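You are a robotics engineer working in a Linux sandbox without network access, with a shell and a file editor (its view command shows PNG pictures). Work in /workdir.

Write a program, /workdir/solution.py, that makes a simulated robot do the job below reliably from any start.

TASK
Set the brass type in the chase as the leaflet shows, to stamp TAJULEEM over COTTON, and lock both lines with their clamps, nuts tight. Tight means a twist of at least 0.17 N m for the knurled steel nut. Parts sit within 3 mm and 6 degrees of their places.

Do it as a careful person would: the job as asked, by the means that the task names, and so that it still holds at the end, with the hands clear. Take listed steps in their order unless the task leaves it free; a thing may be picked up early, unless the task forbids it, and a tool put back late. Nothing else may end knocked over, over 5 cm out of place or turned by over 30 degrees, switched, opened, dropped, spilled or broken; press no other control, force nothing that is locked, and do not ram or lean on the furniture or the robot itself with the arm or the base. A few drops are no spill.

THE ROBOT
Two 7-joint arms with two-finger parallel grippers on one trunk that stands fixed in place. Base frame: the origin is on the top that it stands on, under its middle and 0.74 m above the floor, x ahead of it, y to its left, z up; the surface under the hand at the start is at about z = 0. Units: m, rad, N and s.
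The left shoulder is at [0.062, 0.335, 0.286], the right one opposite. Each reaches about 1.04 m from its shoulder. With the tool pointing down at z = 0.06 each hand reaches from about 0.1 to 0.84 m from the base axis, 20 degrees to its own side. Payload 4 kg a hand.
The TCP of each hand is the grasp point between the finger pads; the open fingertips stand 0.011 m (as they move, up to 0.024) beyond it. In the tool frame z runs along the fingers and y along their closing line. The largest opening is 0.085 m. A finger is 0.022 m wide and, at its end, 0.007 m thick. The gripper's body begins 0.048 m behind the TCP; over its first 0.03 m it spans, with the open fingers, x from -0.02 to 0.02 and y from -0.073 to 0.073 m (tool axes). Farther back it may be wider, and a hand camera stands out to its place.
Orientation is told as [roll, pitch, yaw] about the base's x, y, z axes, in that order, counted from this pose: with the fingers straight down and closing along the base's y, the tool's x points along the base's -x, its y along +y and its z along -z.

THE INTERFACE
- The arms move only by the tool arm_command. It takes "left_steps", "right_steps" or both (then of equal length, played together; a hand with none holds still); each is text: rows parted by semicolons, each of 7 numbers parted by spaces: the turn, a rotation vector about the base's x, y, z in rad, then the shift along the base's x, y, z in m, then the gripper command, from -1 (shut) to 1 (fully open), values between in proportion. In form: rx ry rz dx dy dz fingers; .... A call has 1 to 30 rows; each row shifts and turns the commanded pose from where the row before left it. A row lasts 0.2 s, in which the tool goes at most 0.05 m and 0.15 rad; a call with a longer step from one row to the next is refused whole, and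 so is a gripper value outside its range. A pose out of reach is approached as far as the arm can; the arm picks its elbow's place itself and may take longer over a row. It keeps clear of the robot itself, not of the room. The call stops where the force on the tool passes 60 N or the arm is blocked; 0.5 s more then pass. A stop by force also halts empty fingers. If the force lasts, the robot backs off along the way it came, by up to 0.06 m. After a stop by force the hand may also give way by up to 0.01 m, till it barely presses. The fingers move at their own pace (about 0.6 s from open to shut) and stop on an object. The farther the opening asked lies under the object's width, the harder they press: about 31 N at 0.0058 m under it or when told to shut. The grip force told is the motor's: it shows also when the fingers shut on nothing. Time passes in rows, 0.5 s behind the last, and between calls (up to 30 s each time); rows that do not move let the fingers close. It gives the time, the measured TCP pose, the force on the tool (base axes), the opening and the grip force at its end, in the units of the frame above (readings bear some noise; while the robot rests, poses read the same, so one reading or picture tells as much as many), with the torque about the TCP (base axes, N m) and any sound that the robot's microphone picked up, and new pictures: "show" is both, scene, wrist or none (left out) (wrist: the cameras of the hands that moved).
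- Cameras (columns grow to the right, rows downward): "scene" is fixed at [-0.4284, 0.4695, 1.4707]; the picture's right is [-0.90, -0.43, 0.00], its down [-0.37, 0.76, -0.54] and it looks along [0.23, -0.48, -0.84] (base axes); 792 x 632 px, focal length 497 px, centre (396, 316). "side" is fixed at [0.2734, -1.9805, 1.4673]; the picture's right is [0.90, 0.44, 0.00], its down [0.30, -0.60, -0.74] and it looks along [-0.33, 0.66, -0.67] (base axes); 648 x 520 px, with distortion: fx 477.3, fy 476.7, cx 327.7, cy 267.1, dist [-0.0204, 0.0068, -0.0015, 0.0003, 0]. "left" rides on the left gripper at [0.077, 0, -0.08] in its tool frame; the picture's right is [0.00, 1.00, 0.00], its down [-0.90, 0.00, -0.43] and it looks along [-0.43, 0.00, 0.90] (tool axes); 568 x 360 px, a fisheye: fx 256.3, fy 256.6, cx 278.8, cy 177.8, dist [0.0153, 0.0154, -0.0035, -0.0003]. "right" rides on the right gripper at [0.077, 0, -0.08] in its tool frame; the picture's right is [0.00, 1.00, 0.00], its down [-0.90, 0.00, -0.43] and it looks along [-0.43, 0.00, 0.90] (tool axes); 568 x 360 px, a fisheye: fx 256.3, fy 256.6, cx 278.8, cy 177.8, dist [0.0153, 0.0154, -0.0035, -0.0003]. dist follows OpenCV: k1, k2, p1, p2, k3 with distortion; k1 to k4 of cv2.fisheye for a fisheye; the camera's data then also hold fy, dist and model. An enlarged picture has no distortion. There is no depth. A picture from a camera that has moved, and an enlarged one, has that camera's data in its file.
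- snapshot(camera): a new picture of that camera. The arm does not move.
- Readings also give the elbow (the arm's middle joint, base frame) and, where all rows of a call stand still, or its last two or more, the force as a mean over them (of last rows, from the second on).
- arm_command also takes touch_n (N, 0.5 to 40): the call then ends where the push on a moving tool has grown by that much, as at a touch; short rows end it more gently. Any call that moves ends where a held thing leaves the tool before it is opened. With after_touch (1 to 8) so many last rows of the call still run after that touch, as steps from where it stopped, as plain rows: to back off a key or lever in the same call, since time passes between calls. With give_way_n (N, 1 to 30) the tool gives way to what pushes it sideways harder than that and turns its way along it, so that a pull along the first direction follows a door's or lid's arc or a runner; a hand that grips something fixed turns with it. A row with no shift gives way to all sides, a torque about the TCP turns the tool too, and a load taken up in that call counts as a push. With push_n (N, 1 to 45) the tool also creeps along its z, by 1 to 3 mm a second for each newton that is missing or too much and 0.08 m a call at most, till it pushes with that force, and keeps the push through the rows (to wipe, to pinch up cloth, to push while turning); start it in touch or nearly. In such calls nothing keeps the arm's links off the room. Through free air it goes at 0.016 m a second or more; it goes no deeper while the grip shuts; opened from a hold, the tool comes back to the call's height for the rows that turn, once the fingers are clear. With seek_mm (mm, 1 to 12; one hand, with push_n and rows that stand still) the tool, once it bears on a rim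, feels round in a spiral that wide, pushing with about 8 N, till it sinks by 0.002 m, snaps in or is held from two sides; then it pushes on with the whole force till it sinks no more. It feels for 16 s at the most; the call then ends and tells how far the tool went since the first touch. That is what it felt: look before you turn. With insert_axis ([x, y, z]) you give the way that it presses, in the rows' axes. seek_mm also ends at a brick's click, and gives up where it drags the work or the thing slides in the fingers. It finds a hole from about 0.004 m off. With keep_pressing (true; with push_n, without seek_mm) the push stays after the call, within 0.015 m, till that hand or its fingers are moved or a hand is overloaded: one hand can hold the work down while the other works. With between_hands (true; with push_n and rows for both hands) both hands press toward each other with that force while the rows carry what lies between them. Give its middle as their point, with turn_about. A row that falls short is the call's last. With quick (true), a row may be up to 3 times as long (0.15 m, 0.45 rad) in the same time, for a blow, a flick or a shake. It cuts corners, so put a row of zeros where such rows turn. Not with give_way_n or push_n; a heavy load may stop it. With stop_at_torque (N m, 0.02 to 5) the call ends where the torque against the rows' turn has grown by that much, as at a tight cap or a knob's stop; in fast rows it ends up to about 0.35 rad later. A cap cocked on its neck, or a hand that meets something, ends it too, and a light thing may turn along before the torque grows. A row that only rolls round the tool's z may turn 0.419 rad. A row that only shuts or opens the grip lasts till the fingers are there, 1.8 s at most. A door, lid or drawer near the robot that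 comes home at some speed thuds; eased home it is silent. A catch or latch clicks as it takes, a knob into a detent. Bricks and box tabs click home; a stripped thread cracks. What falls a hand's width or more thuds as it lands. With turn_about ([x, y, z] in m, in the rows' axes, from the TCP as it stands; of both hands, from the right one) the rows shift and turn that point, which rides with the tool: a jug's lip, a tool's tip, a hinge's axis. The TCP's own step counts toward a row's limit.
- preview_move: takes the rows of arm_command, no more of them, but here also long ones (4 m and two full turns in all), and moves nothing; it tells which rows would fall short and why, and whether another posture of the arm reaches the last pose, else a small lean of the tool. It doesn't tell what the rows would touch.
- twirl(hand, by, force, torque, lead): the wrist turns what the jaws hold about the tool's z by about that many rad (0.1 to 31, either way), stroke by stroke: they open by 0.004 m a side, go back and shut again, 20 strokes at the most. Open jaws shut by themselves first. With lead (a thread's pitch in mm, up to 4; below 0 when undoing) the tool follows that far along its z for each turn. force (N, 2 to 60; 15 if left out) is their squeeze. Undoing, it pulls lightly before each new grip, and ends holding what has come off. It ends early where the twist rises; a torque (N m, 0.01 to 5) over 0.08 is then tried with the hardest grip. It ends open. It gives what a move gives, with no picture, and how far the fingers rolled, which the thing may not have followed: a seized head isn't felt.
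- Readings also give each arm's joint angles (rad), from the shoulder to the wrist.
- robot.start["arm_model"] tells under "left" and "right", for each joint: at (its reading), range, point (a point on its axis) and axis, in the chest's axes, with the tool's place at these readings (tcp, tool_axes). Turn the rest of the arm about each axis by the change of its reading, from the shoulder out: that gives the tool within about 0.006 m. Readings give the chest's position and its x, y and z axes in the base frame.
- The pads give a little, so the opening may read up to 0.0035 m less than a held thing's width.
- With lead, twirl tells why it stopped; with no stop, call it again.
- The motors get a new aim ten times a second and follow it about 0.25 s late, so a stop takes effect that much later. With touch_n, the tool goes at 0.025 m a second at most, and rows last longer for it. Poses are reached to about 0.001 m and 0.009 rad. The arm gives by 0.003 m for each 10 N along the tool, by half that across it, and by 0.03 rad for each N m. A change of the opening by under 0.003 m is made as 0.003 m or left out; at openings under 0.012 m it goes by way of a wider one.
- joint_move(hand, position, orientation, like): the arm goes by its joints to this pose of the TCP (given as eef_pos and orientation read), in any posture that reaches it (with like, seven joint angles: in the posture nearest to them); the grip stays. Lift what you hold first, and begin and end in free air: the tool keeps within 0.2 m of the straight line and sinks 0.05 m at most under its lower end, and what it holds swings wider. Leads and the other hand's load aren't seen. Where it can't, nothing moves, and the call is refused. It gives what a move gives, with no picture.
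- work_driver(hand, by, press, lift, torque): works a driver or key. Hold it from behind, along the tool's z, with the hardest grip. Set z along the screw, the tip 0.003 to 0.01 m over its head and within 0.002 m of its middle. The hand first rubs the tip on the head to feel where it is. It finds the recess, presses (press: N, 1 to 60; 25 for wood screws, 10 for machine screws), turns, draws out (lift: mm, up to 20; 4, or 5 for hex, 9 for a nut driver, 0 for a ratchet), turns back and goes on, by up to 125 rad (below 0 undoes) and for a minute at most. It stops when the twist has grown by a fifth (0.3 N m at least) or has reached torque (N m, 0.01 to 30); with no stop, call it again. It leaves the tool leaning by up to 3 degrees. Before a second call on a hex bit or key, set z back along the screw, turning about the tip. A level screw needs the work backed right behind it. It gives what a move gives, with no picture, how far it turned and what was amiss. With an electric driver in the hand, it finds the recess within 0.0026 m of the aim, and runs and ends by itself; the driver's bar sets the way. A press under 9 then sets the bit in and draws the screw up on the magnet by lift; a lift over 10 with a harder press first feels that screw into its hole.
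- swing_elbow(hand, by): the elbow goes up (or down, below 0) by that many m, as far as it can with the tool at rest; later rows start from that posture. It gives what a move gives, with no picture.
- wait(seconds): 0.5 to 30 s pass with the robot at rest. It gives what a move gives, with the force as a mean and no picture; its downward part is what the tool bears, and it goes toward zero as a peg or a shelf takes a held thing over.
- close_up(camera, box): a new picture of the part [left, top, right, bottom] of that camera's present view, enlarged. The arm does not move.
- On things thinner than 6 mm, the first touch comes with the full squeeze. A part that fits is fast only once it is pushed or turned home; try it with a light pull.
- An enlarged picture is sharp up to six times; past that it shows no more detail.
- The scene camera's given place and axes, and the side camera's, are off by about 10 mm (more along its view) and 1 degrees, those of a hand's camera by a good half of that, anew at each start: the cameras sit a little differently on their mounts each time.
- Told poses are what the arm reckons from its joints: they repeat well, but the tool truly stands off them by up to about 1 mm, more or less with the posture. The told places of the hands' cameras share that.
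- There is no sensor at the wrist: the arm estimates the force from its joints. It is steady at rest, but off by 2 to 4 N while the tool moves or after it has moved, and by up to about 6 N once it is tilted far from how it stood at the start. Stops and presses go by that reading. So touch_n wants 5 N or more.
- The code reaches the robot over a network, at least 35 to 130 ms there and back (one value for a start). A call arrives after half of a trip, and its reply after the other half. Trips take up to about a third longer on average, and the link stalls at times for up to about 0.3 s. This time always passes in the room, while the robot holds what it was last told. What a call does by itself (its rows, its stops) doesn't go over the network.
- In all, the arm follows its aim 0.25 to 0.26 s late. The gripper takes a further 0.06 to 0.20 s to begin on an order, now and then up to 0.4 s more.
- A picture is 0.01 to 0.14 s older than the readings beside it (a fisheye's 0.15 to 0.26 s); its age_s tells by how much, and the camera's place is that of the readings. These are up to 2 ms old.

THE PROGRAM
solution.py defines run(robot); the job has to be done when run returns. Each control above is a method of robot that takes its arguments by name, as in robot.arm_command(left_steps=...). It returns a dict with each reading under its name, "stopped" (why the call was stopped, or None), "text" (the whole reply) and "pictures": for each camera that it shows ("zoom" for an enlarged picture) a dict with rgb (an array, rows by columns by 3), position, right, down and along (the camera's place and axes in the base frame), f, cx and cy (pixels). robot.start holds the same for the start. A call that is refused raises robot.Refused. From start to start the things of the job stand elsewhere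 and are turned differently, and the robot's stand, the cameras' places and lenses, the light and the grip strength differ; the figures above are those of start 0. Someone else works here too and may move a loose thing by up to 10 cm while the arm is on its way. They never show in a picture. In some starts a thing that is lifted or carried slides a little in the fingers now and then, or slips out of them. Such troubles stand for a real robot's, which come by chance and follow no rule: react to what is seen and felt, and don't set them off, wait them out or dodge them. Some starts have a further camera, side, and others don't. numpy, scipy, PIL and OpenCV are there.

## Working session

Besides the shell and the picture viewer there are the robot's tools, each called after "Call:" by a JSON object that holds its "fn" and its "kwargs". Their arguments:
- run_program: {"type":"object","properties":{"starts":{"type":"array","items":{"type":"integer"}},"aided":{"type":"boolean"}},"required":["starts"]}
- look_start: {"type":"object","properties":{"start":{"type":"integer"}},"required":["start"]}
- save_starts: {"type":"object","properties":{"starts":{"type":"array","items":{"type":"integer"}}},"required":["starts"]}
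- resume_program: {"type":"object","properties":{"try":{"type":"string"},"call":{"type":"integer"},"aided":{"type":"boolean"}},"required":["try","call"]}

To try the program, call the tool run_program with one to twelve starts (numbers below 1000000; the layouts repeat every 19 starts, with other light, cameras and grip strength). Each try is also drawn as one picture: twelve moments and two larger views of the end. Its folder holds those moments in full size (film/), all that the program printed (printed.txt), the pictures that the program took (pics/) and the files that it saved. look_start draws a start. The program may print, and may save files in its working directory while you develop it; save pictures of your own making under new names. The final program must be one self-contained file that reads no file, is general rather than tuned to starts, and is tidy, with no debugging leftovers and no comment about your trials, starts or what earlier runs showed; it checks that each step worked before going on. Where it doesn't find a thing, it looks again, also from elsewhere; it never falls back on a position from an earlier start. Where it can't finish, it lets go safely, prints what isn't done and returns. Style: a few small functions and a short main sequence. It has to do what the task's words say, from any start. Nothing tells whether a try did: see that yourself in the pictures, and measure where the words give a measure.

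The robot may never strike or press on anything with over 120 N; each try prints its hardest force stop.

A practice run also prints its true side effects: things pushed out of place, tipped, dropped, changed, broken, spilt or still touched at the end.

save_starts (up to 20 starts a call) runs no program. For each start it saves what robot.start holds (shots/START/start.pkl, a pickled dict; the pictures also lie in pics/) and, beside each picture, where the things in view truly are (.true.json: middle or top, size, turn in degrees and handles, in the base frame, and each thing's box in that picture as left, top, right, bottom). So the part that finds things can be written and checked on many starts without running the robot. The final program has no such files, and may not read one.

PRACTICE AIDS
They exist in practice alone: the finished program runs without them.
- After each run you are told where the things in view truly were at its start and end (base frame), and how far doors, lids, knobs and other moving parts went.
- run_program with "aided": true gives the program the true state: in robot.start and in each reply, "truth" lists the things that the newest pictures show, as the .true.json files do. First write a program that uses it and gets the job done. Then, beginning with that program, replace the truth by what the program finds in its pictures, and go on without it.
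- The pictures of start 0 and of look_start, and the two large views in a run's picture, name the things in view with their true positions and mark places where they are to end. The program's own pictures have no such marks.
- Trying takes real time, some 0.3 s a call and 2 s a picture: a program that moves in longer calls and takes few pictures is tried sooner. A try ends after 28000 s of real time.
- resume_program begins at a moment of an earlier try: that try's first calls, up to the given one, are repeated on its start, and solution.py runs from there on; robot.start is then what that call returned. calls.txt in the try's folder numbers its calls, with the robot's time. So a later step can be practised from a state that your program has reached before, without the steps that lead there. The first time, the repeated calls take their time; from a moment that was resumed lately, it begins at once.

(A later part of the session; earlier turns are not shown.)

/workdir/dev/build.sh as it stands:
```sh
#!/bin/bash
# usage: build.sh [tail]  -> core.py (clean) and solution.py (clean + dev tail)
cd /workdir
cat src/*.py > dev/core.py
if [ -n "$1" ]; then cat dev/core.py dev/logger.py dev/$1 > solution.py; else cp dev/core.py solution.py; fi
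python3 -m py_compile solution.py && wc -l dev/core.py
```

```bash
cd /workdir && wc -l src/*.py dev/*.py dev/build.sh && cat src/a_base.py src/b_shapes.py src/c_arm.py
```

```text
    73 src/a_base.py
   149 src/b_shapes.py
   161 src/c_arm.py
    80 src/d_view.py
    64 src/e_fit.py
   153 src/e_parts.py
   139 src/f_room.py
   159 src/g_search.py
   321 src/h_handle.py
    69 src/z_main.py
    16 dev/calls.py
    67 dev/collect.py
  1368 dev/core.py
    17 dev/data.py
     4 dev/ed.py
    25 dev/exp1.py
    12 dev/exp2.py
    13 dev/exp3.py
     7 dev/joints.py
    51 dev/logger.py
    54 dev/logs.py
     9 dev/lt.py
    44 dev/meas.py
     7 dev/mont.py
    31 dev/refine.py
     8 dev/state.py
    17 dev/t1.py
    30 dev/t10.py
    23 dev/t11.py
    32 dev/t12.py
    41 dev/t13.py
    12 dev/t14.py
    29 dev/t15.py
    10 dev/t16.py
    10 dev/t17.py
    16 dev/t18.py
    26 dev/t19.py
    21 dev/t2.py
     8 dev/t20.py
    16 dev/t21.py
    20 dev/t22.py
    19 dev/t23.py
    16 dev/t24.py
    16 dev/t25.py
    13 dev/t26.py
    34 dev/t3.py
    15 dev/t4.py
    27 dev/t5.py
    19 dev/t6.py
     9 dev/t7.py
     4 dev/t8.py
     9 dev/t9.py
    12 dev/try1.py
     6 dev/build.sh
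  3611 total
"""Sets two lines of brass type in a chase and locks them with clamps and nuts."""
import collections
import functools
import itertools

import cv2
import numpy as np
from scipy.spatial.transform import Rotation, Slerp

MM = 0.001
EX, EY, EZ = np.eye(3)
inv, norm = np.linalg.inv, np.linalg.norm


class Trouble(Exception):
    """A step did not work out; the message says how."""


class Missing(Trouble):
    """A part is nowhere to be seen."""


# ---------------------------------------------------------------- geometry

def frame(place=(0, 0, 0), turn=(0, 0, 0)):
    pose = np.eye(4)
    pose[:3, :3] = Rotation.from_rotvec(turn).as_matrix()
    pose[:3, 3] = place
    return pose


def moved(pose, points):
    return np.asarray(points) @ pose[:3, :3].T + pose[:3, 3]


def all_moved(poses, points):
    return np.einsum('nij,kj->nki', poses[:, :3, :3], points) + poses[:, None, :3, 3]


def turn_of(pose):
    return Rotation.from_matrix(pose[:3, :3]).as_rotvec()


def yaw_of(pose):
    return np.arctan2(pose[1, 0] - pose[0, 1], pose[0, 0] + pose[1, 1])


def wrapped(angle):
    return (angle + np.pi) % (2 * np.pi) - np.pi


def near(pose, other, distance, angle):
    between = inv(pose) @ other
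    return norm(between[:3, 3]) < distance and norm(turn_of(between)) < angle


def grid(*axes):
    return np.stack(np.meshgrid(*axes, indexing='ij'), -1).reshape(-1, len(axes))


def crosses(start, ends, boxes):
    """Tells for each end whether the line to it passes through one of the boxes."""
    t = (boxes[:, :, None] - start) / (ends - start + 1e-12)
    enter, leave = t.min(1).max(-1), t.max(1).min(-1)
    return ((enter < leave) & (enter < 1) & (leave > 0)).any(0)


def within(points, boxes, margin=0.0):
    points = points[..., None, :]
    return ((points > boxes[:, 0] - margin) & (points < boxes[:, 1] + margin)).all(-1).any(-1)


DOWN = frame(turn=np.pi * EY)


# ---------------------------------------------------------------- the things of the job, in mm

UNSEEN, BENCH, WOOD, STEEL, BLUE, BRASS, OTHER = range(7)
DEPTH, BODY, TYPE_HEIGHT = 20.8, 21.8, 23.3
CHANNEL, FLOOR, RAILS, STOP, STUD, STUD_TOP = 26.15, 7.1, 16.9, 87.5, -74.1, 28.4
HOLE, TAIL = -16.0, 10.8
# Width of each sort, and the outlines of its mirrored letter in tenths of a mm.
SORTS = {
    'T': (13.8, '-14,-75 -14,51 -57,51 -57,75 57,75 57,51 14,51 14,-75'),
    'A': (16.3, '-69,-75 -18,75 18,75 69,-75 40,-75 26,-37 -26,-37 -40,-75|20,-12 0,47 -20,-12'),
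    'J': (11.2, '21,-70 5,-75 -14,-74 -28,-67 -39,-54 -44,-30 -44,75 10,75 10,51 -15,51 -16,-33 -12,-45 -3,-51 '
                '10,-46 18,-30 44,-34 37,-56'),
    'U': (15.4, '-65,75 -34,75 -33,-28 -21,-45 0,-51 21,-45 33,-28 34,75 65,75 66,-23 57,-52 36,-69 0,-75 '
                '-36,-69 -57,-52 -66,-23'),
    'L': (12.3, '-50,-75 -50,-51 21,-51 21,75 50,75 50,-75'),
    'E': (13.0, '-54,-75 -54,-51 25,-51 25,-11 -44,-11 -44,13 25,13 25,51 -50,51 -50,75 54,75 54,-75'),
    'M': (19.3, '-85,-75 -85,75 -38,75 0,-32 38,75 85,75 85,-75 54,-75 54,39 13,-75 -13,-75 -54,39 -54,-75'),
    'C': (14.6, '-4,-75 -37,-68 -53,-54 -61,-32 -39,-24 -26,-45 -5,-51 17,-43 30,-22 33,5 27,33 14,48 -5,52 '
                '-26,45 -39,28 -61,37 -51,58 -32,71 -4,75 31,65 50,47 61,14 59,-20 48,-48 27,-68'),
    'O': (17.1, '0,75 30,70 54,54 69,30 74,0 69,-30 54,-54 30,-70 0,-75 -30,-70 -54,-54 -69,-30 -74,0 -69,30 '
                '-54,54 -30,70|0,51 23,45 38,26 42,0 38,-26 23,-45 0,-51 -23,-45 -38,-26 -42,0 -38,26 -23,45'),
    'N': (15.8, '-68,-75 -68,75 -38,75 -38,-36 29,75 68,75 68,-75 38,-75 38,36 -29,-75')}


def loop(corners, z):
    return [(x, y, z) for x, y in [*corners, corners[0]]]


def oblong(half_x, half_y):
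    return [(-half_x, -half_y), (half_x, -half_y), (half_x, half_y), (-half_x, half_y)]


def circle(x, y, radius, count=12):
    return [(x + radius * np.cos(a), y + radius * np.sin(a)) for a in np.arange(count) * 2 * np.pi / count]


def box_lines(width, depth, height):
    corners = oblong(width / 2, depth / 2)
    return [loop(corners, 0), loop(corners, height)] + [[(*c, 0), (*c, height)] for c in corners]


class Shape:
    """A thing's solid blocks, the edges that show on it and the faces by which it is known."""

    def __init__(self, name, material, blocks, lines, step=1.5):
        self.name, self.material, self.blocks = name, material, np.array(blocks, float) * MM
        self.low, self.high = self.blocks[:, 0].min(0), self.blocks[:, 1].max(0)
        self.middle, self.size = (self.low + self.high) / 2, self.high - self.low
        self.corners = np.concatenate([grid(*block.T) for block in self.blocks])
        points, tangents = [], []
        for a, b in np.array([pair for line in lines for pair in zip(line, line[1:])], float):
            count = max(int(norm(b - a) / step), 1)
            points += [a + (b - a) * (i + 0.5) / count for i in range(count)]
            tangents += [(b - a) / norm(b - a)] * count
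        self.points, self.tangents = np.array(points) * MM, np.array(tangents)
        self.faces, self.alike = [], [np.eye(4)]

    def with_face(self, outlines, place, turn=(0, 0, 0), half=None):
        """Adds a face: light outlines on a dark ground of the given half size, or else a patch of the material."""
        self.faces.append(Face(self, outlines, frame(np.multiply(place, MM), np.radians(turn)), half))
        return self

    def same_when_turned(self, *turns):
        self.alike += [frame(self.middle) @ frame(turn=np.radians(turn)) @ frame(-self.middle) for turn in turns]
        return self


class Face:
    PIXEL = 0.5

    def __init__(self, shape, outlines, pose, half):
        self.shape, self.pose, self.lettered = shape, pose, half is not None
        self.height = -moved(inv(pose), shape.corners)[:, 2].min()
        self.half = np.int32(np.divide(half or np.abs(outlines[0]).max(0) + 2.5, self.PIXEL))
        size = 2 * self.half + 1
        fine = np.zeros(4 * size[::-1], np.float32)
        cv2.fillPoly(fine, [np.int32(np.round(4 * (np.divide(o, self.PIXEL) + self.half) + 1.5)) for o in outlines], 1)
        pattern = cv2.GaussianBlur(cv2.resize(fine, size, interpolation=cv2.INTER_AREA), (0, 0), 0.8)
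        self.pattern = (pattern - pattern.mean()) / (pattern.std() * pattern.size)


def box_shape(name, material, width, depth, height, lines=()):
    blocks = [[(-width / 2, -depth / 2, 0), (width / 2, depth / 2, height)]]
    return Shape(name, material, blocks, box_lines(width, depth, height) + list(lines))


def letter_shape(name):
    width, text = SORTS[name]
    outlines = [np.array([pair.split(',') for pair in part.split()], float) / 10 for part in text.split('|')]
    shape = box_shape(name, BRASS, width, DEPTH, BODY, [loop(o, TYPE_HEIGHT) for o in outlines])
    shape.with_face(outlines, (0, 0, TYPE_HEIGHT), half=(width / 2 - 0.2, DEPTH / 2 - 0.7))
    return shape.same_when_turned((0, 0, 180)) if name in 'ON' else shape


def block_shape(width, height):
    """A sort that has fallen over, so that its letter can't be read from above."""
    return box_shape('block', BRASS, width, BODY, height).with_face([oblong(width / 2, BODY / 2)], (0, 0, height))


def spacer_shape(width=11.2, height=19.0):
    shape = box_shape('spacer', STEEL, width, DEPTH, height).same_when_turned((180, 0, 0), (0, 180, 0), (0, 0, 180))
    shape.with_face([oblong(width / 2, DEPTH / 2)], (0, 0, height))
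    shape.with_face([oblong(width / 2, height / 2)], (0, DEPTH / 2, height / 2), (-90, 0, 0))
    return shape.with_face([oblong(height / 2, DEPTH / 2)], (width / 2, 0, height / 2), (0, 90, 0))


def clamp_shape(end=27.9, neck=14.0, height=20.0):
    y = DEPTH / 2
    side = [(-end, 0), (end - 2.5, 0), (end, 4.7), (end, height), (neck, height), (neck, TAIL), (-end, TAIL)]
    lines = [[(x, at, z) for x, z in side + side[:1]] for at in (-y, y)] + [[(x, -y, z), (x, y, z)] for x, z in side]
    lines += [loop(circle(HOLE, 0, 3.5), z) for z in (0, TAIL)]
    shape = Shape('clamp', BLUE, [[(-end, -y, 0), (end - 2.5, y, TAIL)], [(neck, -y, 4.7), (end, y, height)]], lines)
    for turn, z in [((0, 0, 0), TAIL), ((0, 0, 180), TAIL), ((180, 0, 0), 0), ((0, 180, 0), 0)]:
        shape.with_face([oblong(end, y)], (0, 0, z), turn)
    for sign in (-1, 1):
        outline = [(x, sign * (z - height / 2)) for x, z in side]
        shape.with_face([outline], (0, -sign * y, height / 2), (sign * 90, 0, 0))
    return shape


def nut_shape(radius=12.1, height=10.0):
    rim, hole = circle(0, 0, radius, 36), circle(0, 0, 3.3)
    blocks = [[(-x, -y, 0), (x, y, height)] for x, y in circle(0, 0, radius, 24)[1:6:2]]
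    shape = Shape('nut', STEEL, blocks, [loop(rim, 0), loop(rim, height), loop(hole, height)])
    shape.same_when_turned(*[(0, 0, angle) for angle in range(30, 360, 30)])
    return shape.with_face([rim, hole], (0, 0, height))


def chase_shape(end=99.2, side=49.3, half=10.9, bevel=1.1):
    blocks, lines = [[(-end, -side, 0), (end, side, FLOOR)]], []
    for low, high in [(-side - bevel, -CHANNEL - half), (half - CHANNEL, CHANNEL - half), (CHANNEL + half, side + bevel)]:
        blocks += [[(-end, max(low, -side), 0), (end, min(high, side), RAILS - bevel)]]
        lines += [loop([(x, y + (low + high) / 2) for x, y in oblong(end, (high - low) / 2 - bevel)], RAILS)]
        lines += [[(-STOP, y, z), (STOP, y, z)] for y in (low, high) if abs(y) < side for z in (FLOOR, RAILS - bevel)]
    for y in (-CHANNEL, CHANNEL):
        blocks += [[(low, y - half, 0), (high, y + half, RAILS)] for low, high in [(-end, -STOP), (STOP, end)]]
        lines += [[(x, y - 9, RAILS), (x, y + 9, RAILS)] for x in (-end, -STOP, STOP, end)]
        lines += [[(x, y - 9, FLOOR), (x, y + 9, FLOOR)] for x in (-STOP, STOP)]
        blocks += [[(STUD - 2, y - 2, 0), (STUD + 2, y + 2, STUD_TOP)]]
        lines += [loop(circle(STUD, y, 2.35), STUD_TOP)]
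    return Shape('chase', STEEL, blocks, lines, step=3)


CHASE = chase_shape()
SHAPES = {shape.name: shape for shape in [*map(letter_shape, SORTS), spacer_shape(), clamp_shape(), nut_shape()]}
BLOCKS = [block_shape(DEPTH, 11.2)] + [block_shape(width, DEPTH) for width in (11.2, 13, 15, 17, 19)]
FACES = [face for shape in [*SHAPES.values(), *BLOCKS] for face in shape.faces]


# ---------------------------------------------------------------- arms

UPPER_ARM, FOREARM, HAND = 0.42, 0.314, 0.31
LENS = np.array([0.077, 0, -0.08])
WIDEST = 0.085


def tip_reach(opening):
    """How far the fingertips stand beyond the TCP."""
    return np.interp(opening, [0.021, 0.03, 0.042, 0.06, WIDEST], [0.0243, 0.0236, 0.0223, 0.0188, 0.0107])


def finger_boxes(opening):
    y, z = opening / 2, tip_reach(opening)
    side = np.array([[[-0.011, y, z - 0.04], [0.011, y + 0.008, z]],
                     [[-0.018, y + 0.004, -0.06], [0.018, max(y + 0.03, 0.06), z - 0.036]]])
    return np.concatenate([side, np.sort(side * [1, -1, 1], axis=1)])


def lean_and_yaw(pose):
    axis = np.cross(-EZ, pose[:3, 2])
    lean = axis / (norm(axis) + 1e-12) * np.arccos(np.clip(-pose[2, 2], -1, 1))
    return lean, yaw_of(frame(turn=-lean) @ pose @ DOWN)


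class Arm:
    def __init__(self, robot, name):
        self.robot, self.name = robot, name
        model = robot.start['arm_model'][name]
        self.shoulder = np.add(robot.start['chest position'], model['point'][1])
        self.roll_sign = -np.sign(np.dot(model['axis'][6], model['tool_axes'][2]))
        self.camera_fix, self.bench_colour = np.eye(4), np.float32([4.5, 4.66, 4.52])
        self.grip, self.parked = WIDEST, False
        self.read(robot.start)
        self.aim = self.pose
        self.lens = robot.start['pictures'][name]
        self.mount = inv(self.pose) @ camera_pose(self.lens)

    def read(self, reply):
        name = self.name
        turn = Rotation.from_euler('xyz', reply[name + '_orientation']).as_rotvec()
        self.pose = frame(reply[name + '_eef_pos'], turn) @ DOWN
        self.opening = reply[name + '_grip_width']
        self.force = np.array(reply[name + '_contact_force'])  # DEV
        self.twist = -self.pose[:3, 2] @ reply[name + '_wrist_torque']
        self.joints = reply[name + '_joint angles']
        self.roll = self.roll_sign * self.joints[6]
        return reply

    def posture(self, poses):
        """Stretch of the arm, bend of the wrist and roll of the hand, with the elbow up."""
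        z, y = poses[..., :3, 2], poses[..., :3, 1]
        out = poses[..., :3, 3] - HAND * z - self.shoulder
        stretch, radius = norm(out, axis=-1), norm(out[..., :2], axis=-1)
        cosine = (stretch ** 2 + FOREARM ** 2 - UPPER_ARM ** 2) / (2 * stretch * FOREARM)
        slope = np.arctan2(out[..., 2], radius) - np.arccos(np.clip(cosine, -1, 1))
        forearm = out * [1, 1, 0] * (np.cos(slope) / radius)[..., None] + np.sin(slope)[..., None] * EZ
        hinge = np.cross(z, forearm)
        bend = np.arccos(np.clip((z * forearm).sum(-1), -1, 1))
        return stretch, bend, np.arctan2((np.cross(y, hinge) * z).sum(-1), (y * hinge).sum(-1))

    def strain(self, poses):
        """Near 0 for easy poses, 1 and more for poses out of reach."""
        stretch, bend, roll = self.posture(poses)
        return np.max([np.abs((stretch - 0.487) / 0.225) ** 6, np.abs((bend - 1.1) / 0.88) ** 6,
                       np.abs(roll / 2.9) ** 8], axis=0)

    def way(self, start, goal, winding=0):
        """Poses from start to goal that keep the wrist away from the shoulder."""
        s = np.linspace(0, 1, 80)[:, None]
        (lean0, yaw0), (lean1, yaw1) = lean_and_yaw(start), lean_and_yaw(goal)
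        yaw = yaw0 + s * (wrapped(yaw1 - yaw0) + 2 * np.pi * winding)
        poses = np.tile(DOWN, (len(s), 1, 1))
        turns = Rotation.from_rotvec(lean0 + s * (lean1 - lean0)) * Rotation.from_rotvec(yaw * EZ)
        poses[:, :3, :3] = turns.as_matrix() @ DOWN[:3, :3]
        line = start[:3, 3] + s * (goal[:3, 3] - start[:3, 3])
        out = (line - HAND * poses[:, :3, 2] - self.shoulder) * [1, 1, 0]
        radius = norm(out, axis=1, keepdims=True)
        least = radius[0] + s * (radius[-1] - radius[0])
        poses[:, :3, 3] = line + out * np.maximum(np.minimum(least, 0.29) / radius - 1, 0)
        return poses

    def wound_way(self, start, goal, roll):
        """The way to goal on which the last joint stays clear of its ends, and its strain."""
        best = None
        for winding in (0, -1, 1):
            poses = self.way(start, goal, winding)
            rolls = np.unwrap(self.posture(poses)[2])
            rolls += 2 * np.pi * np.round((roll - rolls[0]) / (2 * np.pi))
            if best is None or abs(rolls[-1]) < best[0]:
                best = abs(rolls[-1]), poses
        return best[1]

    def steps(self, poses, pace):
        """Cuts a path that begins at the commanded pose into steps that the arm accepts."""
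        poses = np.concatenate([[self.aim], poses])
        turns = Rotation.from_matrix(poses[:, :3, :3])
        length = np.maximum((turns[1:] * turns[:-1].inv()).magnitude() / 0.135,
                            norm(np.diff(poses[:, :3, 3], axis=0), axis=1) / pace)
        along = np.r_[0, np.cumsum(length + 1e-9)]
        cuts = np.linspace(0, along[-1], int(along[-1]) + 2)[1:]
        places = np.array([np.interp(cuts, along, p) for p in poses[:, :3, 3].T]).T
        return [frame(place, turn) for place, turn in zip(places, Slerp(along, turns)(cuts).as_rotvec())]

    def command(self, steps, **options):
        """One call that goes through the steps; tells whether the hand came to the last."""
        fingers = np.clip(2 * self.grip / WIDEST - 1, -1, 1)
        rows = [(*turn_of(b @ inv(a)), *(b - a)[:3, 3], fingers) for a, b in zip([self.aim, *steps], steps)]
        text = ';'.join(' '.join(f'{value:.5f}' for value in row) for row in rows)
        reply = self.read(self.robot.arm_command(**{self.name + '_steps': text}, **options))
        arrived = not reply['stopped'] and near(self.pose, steps[-1], 0.01, 0.05)
        self.aim = steps[-1] if arrived else self.pose
        return arrived

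    def follow(self, poses, pace=0.045, rest=1, **options):
        steps = self.steps(poses, pace) + [poses[-1]] * rest
        return all(self.command(steps[first:first + 30], **options) for first in range(0, len(steps), 30))

    def feel(self, direction, distance):
        """Creeps on until the hand lags behind its aim; tells whether it met something within the distance."""
        for _ in range(round(distance / (1.2 * MM))):
            self.follow([frame(1.2 * MM * direction) @ self.aim])
            if (self.aim - self.pose)[:3, 3] @ direction > 1.5 * MM:
                return True
        return False

    def settle(self, goal):
        """In free air: learns how far the hand rests from its aim, and makes up for a large miss."""
        for _ in range(2):
            if near(self.pose, goal, 1.3 * MM, 0.012) or not near(self.pose, goal, 0.04, 0.2):
                break
            self.aim = self.pose
            self.follow([goal], rest=2)
        miss = inv(self.aim) @ self.pose
        share = 0.3 if near(self.pose, goal, 2.5 * MM, 0.025) else 1
        self.aim = self.aim @ frame(share * miss[:3, 3], share * turn_of(miss))
        return share < 1

    def untwist(self, goal):
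        """Goes by the joints to a high pose, with the elbow up and the wrist unwound."""
        angles = Rotation.from_matrix((goal @ DOWN)[:3, :3]).as_euler('xyz')
        self.read(self.robot.joint_move(hand=self.name, position=goal[:3, 3].tolist(), orientation=angles.tolist(),
                                        like=[0, 0.1, 0, 1, 0, 1.3, 0]))
        self.aim = self.pose

        self.grip = opening
        self.command([self.aim])

    def view(self, point=None, radius=0.0):
        """A picture from the hand: all of it, or enlarged round a point."""
        if point is None:
            return View(self, self.robot.snapshot(camera=self.name)['pictures'][self.name])
        lens, local = self.lens, moved(inv(self.pose @ self.mount @ self.camera_fix), point)
        middle, half = lens_pixels(lens, local), max(lens['f'] * np.arctan(radius / norm(local)), 30)
        size = lens['rgb'].shape[1::-1]
        low, high = np.clip(middle - half, 0, np.subtract(size, 40)), np.clip(middle + half, 40, size)
        reply = self.robot.close_up(camera=self.name, box=[int(v) for v in (*low, *high)])
        return View(self, reply['pictures']['zoom'])
```

```bash
cd /workdir && cat src/d_view.py src/e_fit.py src/e_parts.py src/f_room.py
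```

```text
# ---------------------------------------------------------------- pictures

# Log ratios of red and of blue to green, counted from those of the bench.
TINTS = [(BENCH, 0, 0), (STEEL, 0.14, 0.12), (STEEL, 0.13, 0.22), (STEEL, 0.2, 0.05),
         (BLUE, -0.08, 0.43), (BLUE, -0.02, 0.3), (WOOD, 0.32, -0.08), (WOOD, 0.37, -0.19), (WOOD, 0.43, -0.33),
         (BRASS, 0.23, -0.24), (BRASS, 0.2, -0.5), (BRASS, 0.3, -0.55), (BRASS, 0.3, -0.85), (BRASS, 0.6, -1.1),
         (OTHER, 0.8, 0.05), (OTHER, 0.47, -0.56)]


def camera_pose(picture):
    pose = frame(picture['position'])
    pose[:3, :3] = Rotation.from_matrix(np.c_[picture['right'], picture['down'], picture['along']]).as_matrix()
    return pose


def lens_pixels(picture, local):
    """Where points, given in the camera's frame, show in the picture."""
    if picture.get('model') == 'fisheye':
        side = np.hypot(local[..., :1], local[..., 1:2]) + 1e-9
        angle = np.arctan2(side, local[..., 2:])
        scale = angle * (1 + sum(k * angle ** (2 * i + 2) for i, k in enumerate(picture['dist']))) / side
    else:
        scale = 1 / np.maximum(local[..., 2:], 1e-4)
    return local[..., :2] * scale * [picture['f'], picture.get('fy', picture['f'])] + [picture['cx'], picture['cy']]


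def sampled(image, pixels, mode=cv2.INTER_LINEAR):
    flat = np.clip(pixels.reshape(-1, 2), -9, 9999).astype(np.float32)
    padded = np.resize(flat, (len(flat) // 1024 + 1, 1024, 2))
    values = cv2.remap(image, padded, None, mode).reshape(-1, *image.shape[2:])
    return values[:len(flat)].reshape(pixels.shape[:-1] + image.shape[2:])


class View:
    def __init__(self, arm, picture):
        self.arm, self.picture, self.told = arm, picture, camera_pose(picture)
        self.tool, self.fingers = arm.pose, finger_boxes(arm.opening)
        rgb = cv2.GaussianBlur(picture['rgb'].astype(np.float32), (0, 0), 0.8)
        self.image = np.log(rgb + 10)
        red, green, blue = cv2.split(self.image)
        greenish = (green - red > 0.08) & (green - blue > -0.03) & (green > 3.7)
        if greenish.mean() > 0.03:
            arm.bench_colour = np.median(self.image[greenish], axis=0)
        red, green, blue = cv2.split(self.image - arm.bench_colour)
        self.light, self.red, self.blue = green, red - green, blue - green
        nearest = np.argmin([(self.red - r) ** 2 + (self.blue - b) ** 2 for _, r, b in TINTS], axis=0)
        self.material = np.uint8([material for material, _, _ in TINTS])[nearest]

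    @property
    def pose(self):
        return self.told @ self.arm.camera_fix

    def on_level(self, point, height):
        """Where the line of sight through a point reaches a height."""
        eye = self.pose[:3, 3]
        return eye + (point - eye) * (height - eye[2]) / (point[2] - eye[2])

    def pixels(self, points):
        return lens_pixels(self.picture, moved(inv(self.pose), points))

    def at(self, image, points):
        return sampled(image, self.pixels(points))

    def material_at(self, points):
        return sampled(self.material, self.pixels(points), cv2.INTER_NEAREST)

    def lowness(self):
        """2 where the bench shows, 1 where a tray does, 0 for all else."""
        width = int(2.5 * MM * self.picture['f'] / self.pose[2, 3]) | 1
        lowness = np.uint8(2 * (self.material == BENCH) + (self.material == WOOD))
        return cv2.morphologyEx(lowness, cv2.MORPH_CLOSE, np.ones((width, width)))


def plan_points(pose, half_x, half_y, step):
    """Points of a pose's xy plane, as rows and columns."""
    xs, ys = (np.arange(-round(half / step), round(half / step) + 1) * step for half in (half_x, half_y))
    return moved(pose, grid(ys, xs, [0.0])[:, [1, 0, 2]]).reshape(len(ys), len(xs), 3)


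# ---------------------------------------------------------------- fitting shapes to pictures

def showing(view, pose, shape, covers=()):
    """Which of a shape's edge points the view can see."""
    eye, points = view.pose[:3, 3], moved(pose, shape.points)
    size = view.image.shape[1::-1]
    seen = (np.abs(view.pixels(points) - np.divide(size, 2)) < np.divide(size, 2) - 8).all(1)
    inner = shape.blocks + np.array([[1], [-1]]) * 0.15 * MM
    for place, blocks in [(pose, inner), (view.tool, view.fingers), *covers]:
        seen &= ~crosses(moved(inv(place), eye), moved(inv(place), points), blocks)
    return seen


def edge_marks(view, pose, shape, blur, covers=()):
    """For each visible edge point, the nearest edge in the picture and how distinct it is."""
    seen = showing(view, pose, shape, covers)
    points = moved(pose, shape.points[seen])
    pixels = view.pixels(points)
    along = view.pixels(points + MM * shape.tangents[seen] @ pose[:3, :3].T) - pixels
    along /= norm(along, axis=1, keepdims=True) + 1e-9
    across = along[:, ::-1] * [1, -1]
    scale = view.picture['f'] / moved(inv(view.pose), points)[:, 2]
    width = np.maximum(blur * scale, 1.0)
    steps = np.linspace(-2.5, 2.5, 17)
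    line = pixels[:, None] + across[:, None] * (width[:, None] * steps)[..., None]
    profile = sum(sampled(view.image, line + along[:, None] * k) for k in (-1.5, 0, 1.5)) / 3
    steps = (steps[1:] + steps[:-1]) / 2
    energy = (np.diff(profile, axis=1) ** 2).sum(-1) * np.exp(-steps ** 2 / 2)
    total = energy.sum(1) + 1e-9
    target = pixels + across * (width * (energy @ steps) / total)[:, None]
    return shape.points[seen], across / scale[:, None], target, total / (total + 0.002)


def edge_share(view, pose, shape, covers=()):
    """How much of the shape's visible edges the picture bears out."""
    points, across, target, trust = edge_marks(view, pose, shape, 0.3 * MM, covers)
    miss = ((view.pixels(moved(pose, points)) - target) * across).sum(1)
    return (trust * np.exp(-(miss / (0.2 * MM)) ** 2)).sum() / (len(points) + 1)


def align(shape, views, placed, spread, blurs, covers=()):
    """Finds the numbers x for which the shape's edges meet those in the views.

    placed(x, view) gives the shape's pose as that view reckons it; spread is the size that x may have.
    """
    x = np.zeros(len(spread))
    for blur in np.multiply(blurs, MM):
        marks = [edge_marks(view, placed(x, view), shape, blur, covers) for view in views]

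        def misses(y):
            return np.concatenate([((view.pixels(moved(placed(y, view), points)) - target) * across).sum(1) / blur
                                   for view, (points, across, target, _) in zip(views, marks)])

        trust = 0.1 * np.concatenate([mark[3] for mark in marks])
        miss = misses(x)
        slope = np.array([misses(x + 1e-3 * step) - miss for step in np.diag(spread)]).T / 1e-3
        step = np.zeros(len(x))
        for _ in range(4):
            weighed = slope.T * trust / (1 + (2 * (miss + slope @ step)) ** 2)
            step = -np.linalg.solve(weighed @ slope + np.eye(len(x)), weighed @ miss + x / spread)
        x = x + step * spread
    return x


# ---------------------------------------------------------------- finding the parts

BENCH_TOP = 1 * MM
SURE = 0.6    # least score of a fit that is believed
# How far a fit may shift and turn a part, along and about the part's own axes.
LOOSE = np.array([3 * MM, 3 * MM, 3 * MM, 0.2, 0.2, 0.2])
SLIGHT = np.array([2 * MM, 2 * MM, 2 * MM, 0.004, 0.004, 0.004])
GRIPPED = np.array([2 * MM, 1 * MM, 3 * MM, 0.01, 0.2, 0.01])


class Part:
    """A shape at a pose, known by one of its faces."""

    def __init__(self, face, pose, score=0.0, views=()):
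        self.face, self.shape, self.name = face, face.shape, face.shape.name
        self.pose, self.score, self.views = pose, score, list(views)

    @property
    def middle(self):
        return moved(self.pose, self.shape.middle)

    def rank(self):
        """A letter that reads well comes before a plain patch, and one that reads badly after it."""
        return -self.score - (self.score - 0.76) * self.face.lettered


def match(face, view, plane, reach, turns=1):
    """The best place and turn, on a plane, for a face's pattern in a picture."""
    pixel = face.PIXEL * MM
    room = face.half + round(reach / pixel)
    radius = int(norm(room)) + 1
    image = view.light if face.lettered else np.float32(view.material == face.shape.material)
    flat = cv2.GaussianBlur(view.at(image, plan_points(plane, radius * pixel, radius * pixel, pixel)), (0, 0), 0.8)
    found = []
    for angle in np.arange(turns) * 2 * np.pi / turns:
        turn = frame(turn=angle * EZ)
        warp = np.c_[turn[:2, :2], radius - turn[:2, :2] @ room]
        patch = cv2.warpAffine(flat, warp, 2 * room + 1, flags=cv2.INTER_LINEAR | cv2.WARP_INVERSE_MAP)
        inner = np.s_[face.half[1]:-face.half[1], face.half[0]:-face.half[0]]
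        mean, square = (cv2.blur(values, 2 * face.half + 1)[inner] for values in (patch, patch ** 2))
        scores = cv2.matchTemplate(patch, face.pattern, cv2.TM_CCORR) / np.sqrt(square - mean ** 2 + 0.01)
        _, score, _, corner = cv2.minMaxLoc(scores)
        found.append((score, angle, *(corner + face.half - room) * pixel))
    score, angle, x, y = max(found)
    return Part(face, plane @ frame(turn=angle * EZ) @ frame([x, y, 0]) @ inv(face.pose), score)


def guesses(view, point, material, reach):
    """What a patch of some material, seen from above at a point, may be: the likeliest first."""
    found = []
    for face in FACES:
        if face.shape.material == material:
            found.append(match(face, view, frame(view.on_level(point, face.height + 4 * MM)), reach, turns=60))
    return sorted(found, key=Part.rank)


def spot(view, middle, radius, covers=()):
    """The parts that show in a picture from above round a point, other than the covered ones."""
    points = plan_points(frame([*middle[:2], 0.018]), radius, radius, MM / 2)
    shown, found = view.material.copy(), []
    for pose, blocks in covers:
        corners = grid(*np.transpose([blocks.min((0, 1)) - 2 * MM, blocks.max((0, 1)) + 2 * MM]))
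        cv2.fillConvexPoly(shown, cv2.convexHull(np.int32(view.pixels(moved(pose, corners)))), UNSEEN)
    materials = sampled(shown, view.pixels(points), cv2.INTER_NEAREST)
    for material in (BRASS, STEEL, BLUE):
        mask = cv2.morphologyEx(np.uint8(materials == material), cv2.MORPH_OPEN, np.ones((3, 3)))
        mask = cv2.morphologyEx(mask, cv2.MORPH_CLOSE, np.ones((5, 5)))
        _, _, sizes, centres = cv2.connectedComponentsWithStats(mask)
        for size, (column, row) in zip(sizes[1:], np.int32(centres[1:])):
            if 150 < size[4] < 8000 and max(size[2:4]) < 150:
                found.append(guesses(view, points[row, column], material, 12 * MM)[0])
    return distinct([part for part in found if part.rank() < -0.65])


def distinct(parts):
    """Keeps the best of the sightings of each thing."""
    kept = []
    for part in sorted(parts, key=Part.rank):
        if all(norm((part.middle - other.middle)[:2]) > 16 * MM for other in kept):
            kept.append(part)
    return kept


def fitted(part, views, spread=LOOSE, covers=(), on_bench=True):
    """The part moved so that its edges meet those in the views, and rated by how well they do."""
    shape, face = part.shape, part.face
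    centre = part.pose @ frame(shape.middle)

    def placed(x, view):
        shift = np.r_[0, 0, 0, x[6:]].reshape(-1, 3)[views.index(view)]
        return frame(shift) @ centre @ frame(x[:3], x[3:6]) @ frame(-shape.middle)

    spread = np.r_[spread, np.full(3 * len(views) - 3, 0.8 * MM)]
    x = align(shape, views, placed, spread, (1.5, 1.5, 1, 1, 0.6, 0.6, 0.4, 0.3, 0.25), covers)
    poses = [placed(x, view) for view in views]
    pattern = max(match(face, view, pose @ face.pose, MM / 2).score * faces_camera(pose @ face.pose, view)
                  for view, pose in zip(views, poses))
    edges = np.mean([edge_share(view, pose, shape, covers) for view, pose in zip(views, poses)])
    return Part(face, poses[0], (pattern + edges) / 2 if face.lettered or on_bench else edges, views)


def faces_camera(plane, view):
    sight = (view.pose - plane)[:3, 3]
    return plane[:3, 2] @ sight > 0.3 * norm(sight)


def settled(part):
    """A part that is nearly flat on the bench is taken to be quite so."""
    up = part.pose[2, :3]
    axis = np.round(up)
    if up @ axis < 0.992 or abs(norm(axis) - 1) > 0.1:
        return part
    pose = frame(turn=np.cross(part.pose[:3, :3] @ axis, EZ)) @ part.pose
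    pose[:3, 3] += part.middle - moved(pose, part.shape.middle)
    gap = moved(pose, part.shape.corners)[:, 2].min() - BENCH_TOP
    if gap < 4 * MM:
        top = moved(pose, part.face.pose[:3, 3])
        part.pose = frame(part.views[0].on_level(top, top[2] - gap) - top) @ pose
    return part


def identify(views, point, material):
    """The part that two close pictures show at a point; the first is taken from above."""
    found = guesses(views[0], point, material, 12 * MM)
    tried = []
    for guess in found[:6]:
        if guess.score > 0.5 and guess.rank() < found[0].rank() + 0.15:
            top = guess.pose @ guess.face.pose
            heights = guess.face.height + np.arange(1, 26, 2) * MM
            planes = [frame(views[0].on_level(top[:3, 3], z), turn_of(top)) for z in heights]
            best = np.argmax([match(guess.face, views[1], plane, MM).score for plane in planes])
            for k in {best} if material == BRASS else {best, 0, 4}:
                tried.append(settled(fitted(Part(guess.face, planes[k] @ inv(guess.face.pose)), views)))
    return max(tried, key=lambda part: part.score, default=None)


def sides(block):
    """The planes of a fallen sort's four upright sides."""
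    for angle in np.arange(4) * np.pi / 2:
        side = frame(turn=angle * EZ)
        out = np.abs(side[:3, 0]) @ block.shape.size / 2 + 0.7 * MM
        yield block.pose @ side @ frame([out, 0, block.shape.high[2] - 8 * MM], np.pi / 2 * EY)


def read_sides(block, view):
    """The sort that a block is, if a picture shows its letter on one side."""
    found = [match(face, view, plane, 7 * MM, turns=4)
             for plane in sides(block) if faces_camera(plane, view) for face in FACES if face.lettered]
    found = [part for part in sorted(found, key=Part.rank)[:5] if part.score > 0.55]
    tried = [fitted(fitted(part, [view]), block.views + [view]) for part in found]
    return max([settled(part) for part in tried if part.score > SURE], key=lambda part: part.score, default=None)


# ---------------------------------------------------------------- getting about

SWEEP = 0.062    # fingertips clear all that lies on the bench at this height of the TCP
LEAFLET = 0.21, 0.29, 1.75    # half width, height and slope
TRAY_WALL = 0.011
LOOK = 0.17      # distance of a close look
HAND_POINTS = np.r_[
    grid([-0.011, 0.011], [-0.025, 0.025], [0.02]), grid([-0.02, 0.02], [-0.07, 0, 0.07], [-0.02, -0.07]),
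    grid([0.06, 0.1], [-0.025, 0.025], [-0.06, -0.1]), grid([0.09], [-0.05, 0.05], [-0.15, -0.19]),
    [(0.045 * np.cos(a), 0.045 * np.sin(a), z) for a in np.arange(6) * np.pi / 3 for z in (-0.1, -0.2, -0.33)]]


class Room:
    """The two arms and the tall things that they have to keep away from."""

    def __init__(self, robot):
        self.robot = robot
        self.arms = [Arm(robot, name) for name in ('left', 'right')]
        self.middle = self.leaflet = self.chase = None
        self.sightings, self.locked, self.load = [], [], None
        self.doubt, self.chance = 0.0, np.random.default_rng(0)

    def clearance(self, poses):
        """How far the hand is, in each pose, from the leaflet, the robot's columns and the work place's borders."""
        points = all_moved(poses, HAND_POINTS)
        x, y, z = np.moveaxis(moved(inv(self.middle), points), -1, 0)
        side, back, up = np.moveaxis(moved(inv(self.leaflet), points), -1, 0)
        gaps = [np.max([np.abs(side) - LEAFLET[0], (up - LEAFLET[2] * back) / 2, z - LEAFLET[1]], axis=0),
                np.max([0.54 - x, (z - LEAFLET[2] * (y - 0.07)) / 2, z - LEAFLET[1]], axis=0),
                np.maximum(0.49 - x, z - 0.07), x + 0.6, 0.38 - y, points[..., 0] + 0.1,
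                norm(points[..., :2], axis=-1) - np.where(z < 0.15, 0.065, 0.045)]
        gaps += [norm(points[..., :2] - arm.shoulder[:2], axis=-1) - 0.055 for arm in self.arms]
        return np.min(gaps, axis=(0, 2))

    def covers(self, chase):
        """The parts that are in their places, as poses and blocks."""
        return [(chase @ slot, shape.blocks) for shape, slot in self.locked]

    def free(self, points, views):
        """Which points are in open air: above everything, or with bare bench or tray showing behind them."""
        height = points[..., 2] - BENCH_TOP
        lowness = np.max([sampled(view.lowness, view.pixels(points), cv2.INTER_NEAREST) for view in views], axis=0)
        tallest = np.where(moved(inv(self.middle), points)[..., 0] > 0.46, 0.08, 0.04)
        floor = np.choose(lowness, [tallest, TRAY_WALL, 0])
        on_chase = (np.abs(moved(inv(self.chase), points)[..., :2]) < CHASE.high[:2] + 4 * MM).all(-1)
        return (height > np.where(on_chase, 0, floor) + 1.2 * MM) & self.clear_of_chase(points, self.chase, 1.2 * MM)

    def clear_of_chase(self, points, chase, margin):
        solids = [(chase, CHASE.blocks), *self.covers(chase)]
        return ~np.any([within(moved(inv(pose), points), blocks, margin) for pose, blocks in solids], axis=0)

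    def effort(self, arm, poses):
        """What it costs to bring the hand to each pose; 9 and more where it can't be done."""
        strain, gap = arm.strain(poses), self.clearance(poses)
        turn = np.arccos(np.clip((np.einsum('nij,ij->n', poses[:, :3, :3], arm.pose[:3, :3]) - 1) / 2, -1, 1))
        return (0.5 * np.minimum(strain, 1) + 9 * (strain > 1) + 9 * (gap < 0.004) + 15 * np.maximum(0.03 - gap, 0)
                + np.arccos(np.clip(-poses[:, 2, 2], -1, 1)) + (0.4 if arm.parked else 0.07 * turn))

    def route(self, arm, goal):
        """The lowest path to the goal that is clear and in reach, or None."""
        for height, inward in itertools.product((SWEEP + 0.02, 0.15, 0.23, 0.33), (0, 0.1)):
            above = [pose.copy() for pose in (arm.pose, goal)]
            for pose in above:
                if pose[2, 3] < height:
                    toward = (arm.shoulder - pose[:3, 3]) * [1, 1, 0]
                    pose[:3, 3] += inward * toward / norm(toward) + (height - pose[2, 3]) * EZ
            path = np.concatenate([arm.way(arm.pose, above[0]), arm.wound_way(*above, arm.roll), arm.way(above[1], goal)])
            gap, stretch = self.clearance(path), arm.posture(path)[0]
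            if gap.min() > min(0.015, gap[0] - 0.002, gap[-1] - 0.002) and stretch.max() < 0.722:
                return path
        return None

    def park(self, arm):
        goal = frame(arm.shoulder * [1, 1, 0] + [0.52, 0, 0.66], -0.8 * EY) @ frame(turn=np.pi * EZ) @ DOWN
        path = self.route(arm, goal)
        if path is None or not arm.follow(path, rest=0):
            arm.follow([frame(max(0.45 - arm.pose[2, 3], 0) * EZ) @ arm.pose])
        if arm.pose[2, 3] < 0.4:
            raise Trouble(f'the {arm.name} arm could not get out of the way')
        arm.untwist(goal)
        arm.parked = True

    def travel(self, arm, goal):
        """Brings one hand to a pose in free air, after parking the other; tells whether it got there."""
        for other in self.arms:
            if other is not arm and not other.parked:
                self.park(other)
        for again in (False, True):
            if again or abs(arm.joints[2]) > 1.3:
                self.park(arm)
            path, fresh = self.route(arm, goal), arm.parked
            if path is not None:
                arm.parked = False
                arm.follow(path, rest=2)
                if arm.settle(goal):
                    return True
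            if fresh:
                break
        return False

    def look(self, point, distance, radius, cost, arms=None):
        """An enlarged picture of a point; cost(rays, poses) rates the lines of sight."""
        poses = LOOKING.copy()
        rays = np.einsum('nij,nj->ni', poses[:, :3, :3], SIGHTS)
        poses[:, :3, 3] = point - distance * rays - poses[:, :3, :3] @ LENS
        lowest = (poses[:, 2, :3] @ HAND_POINTS.T).min(1) + poses[:, 2, 3]
        arms = arms or self.arms
        costs = np.array([self.effort(arm, poses) + cost(rays, poses) + 9 * (lowest < 0.05) for arm in arms])
        for _ in range(6):
            which, best = np.unravel_index(costs.argmin(), costs.shape)
            arms[which].grip = WIDEST
            if costs[which, best] < 9 and self.travel(arms[which], poses[best]):
                return arms[which].view(point, radius)
            costs[which, norm(poses[:, :3, 3] - poses[best, :3, 3], axis=1) < 0.05] = 99
        return None


def looking_poses():
    """Turns of the tool, each with a line of sight in the tool's frame that passes above the fingers."""
    leans = [(0, 0, 0)] + [(size * np.cos(a), size * np.sin(a), 0) for size in (0.3, 0.6) for a in np.arange(8) * np.pi / 4]
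    turns = [frame(turn=lean) @ frame(turn=yaw * EZ) @ DOWN for lean in leans for yaw in np.arange(12) * np.pi / 6]
    sights = np.array([(0, 0, 1), (-0.22, 0, 1), (-0.47, 0, 1), (-0.2, 0.45, 1), (-0.2, -0.45, 1)])
    sights /= norm(sights, axis=1, keepdims=True)
    return np.repeat(turns, len(sights), axis=0), np.tile(sights, (len(turns), 1))


LOOKING, SIGHTS = looking_poses()


def along(direction, weight=2.0):
    return lambda rays, poses: weight * norm(rays - np.divide(direction, norm(direction)), axis=1)


def aside(view, point):
    """Rates lines of sight to a point by how well they pair with that of a view."""
    first = (point - view.pose[:3, 3]) / norm(point - view.pose[:3, 3])
    return lambda rays, poses: 4 * np.abs(norm(rays - first, axis=1) - 0.46) + 1 + rays[:, 2]
```

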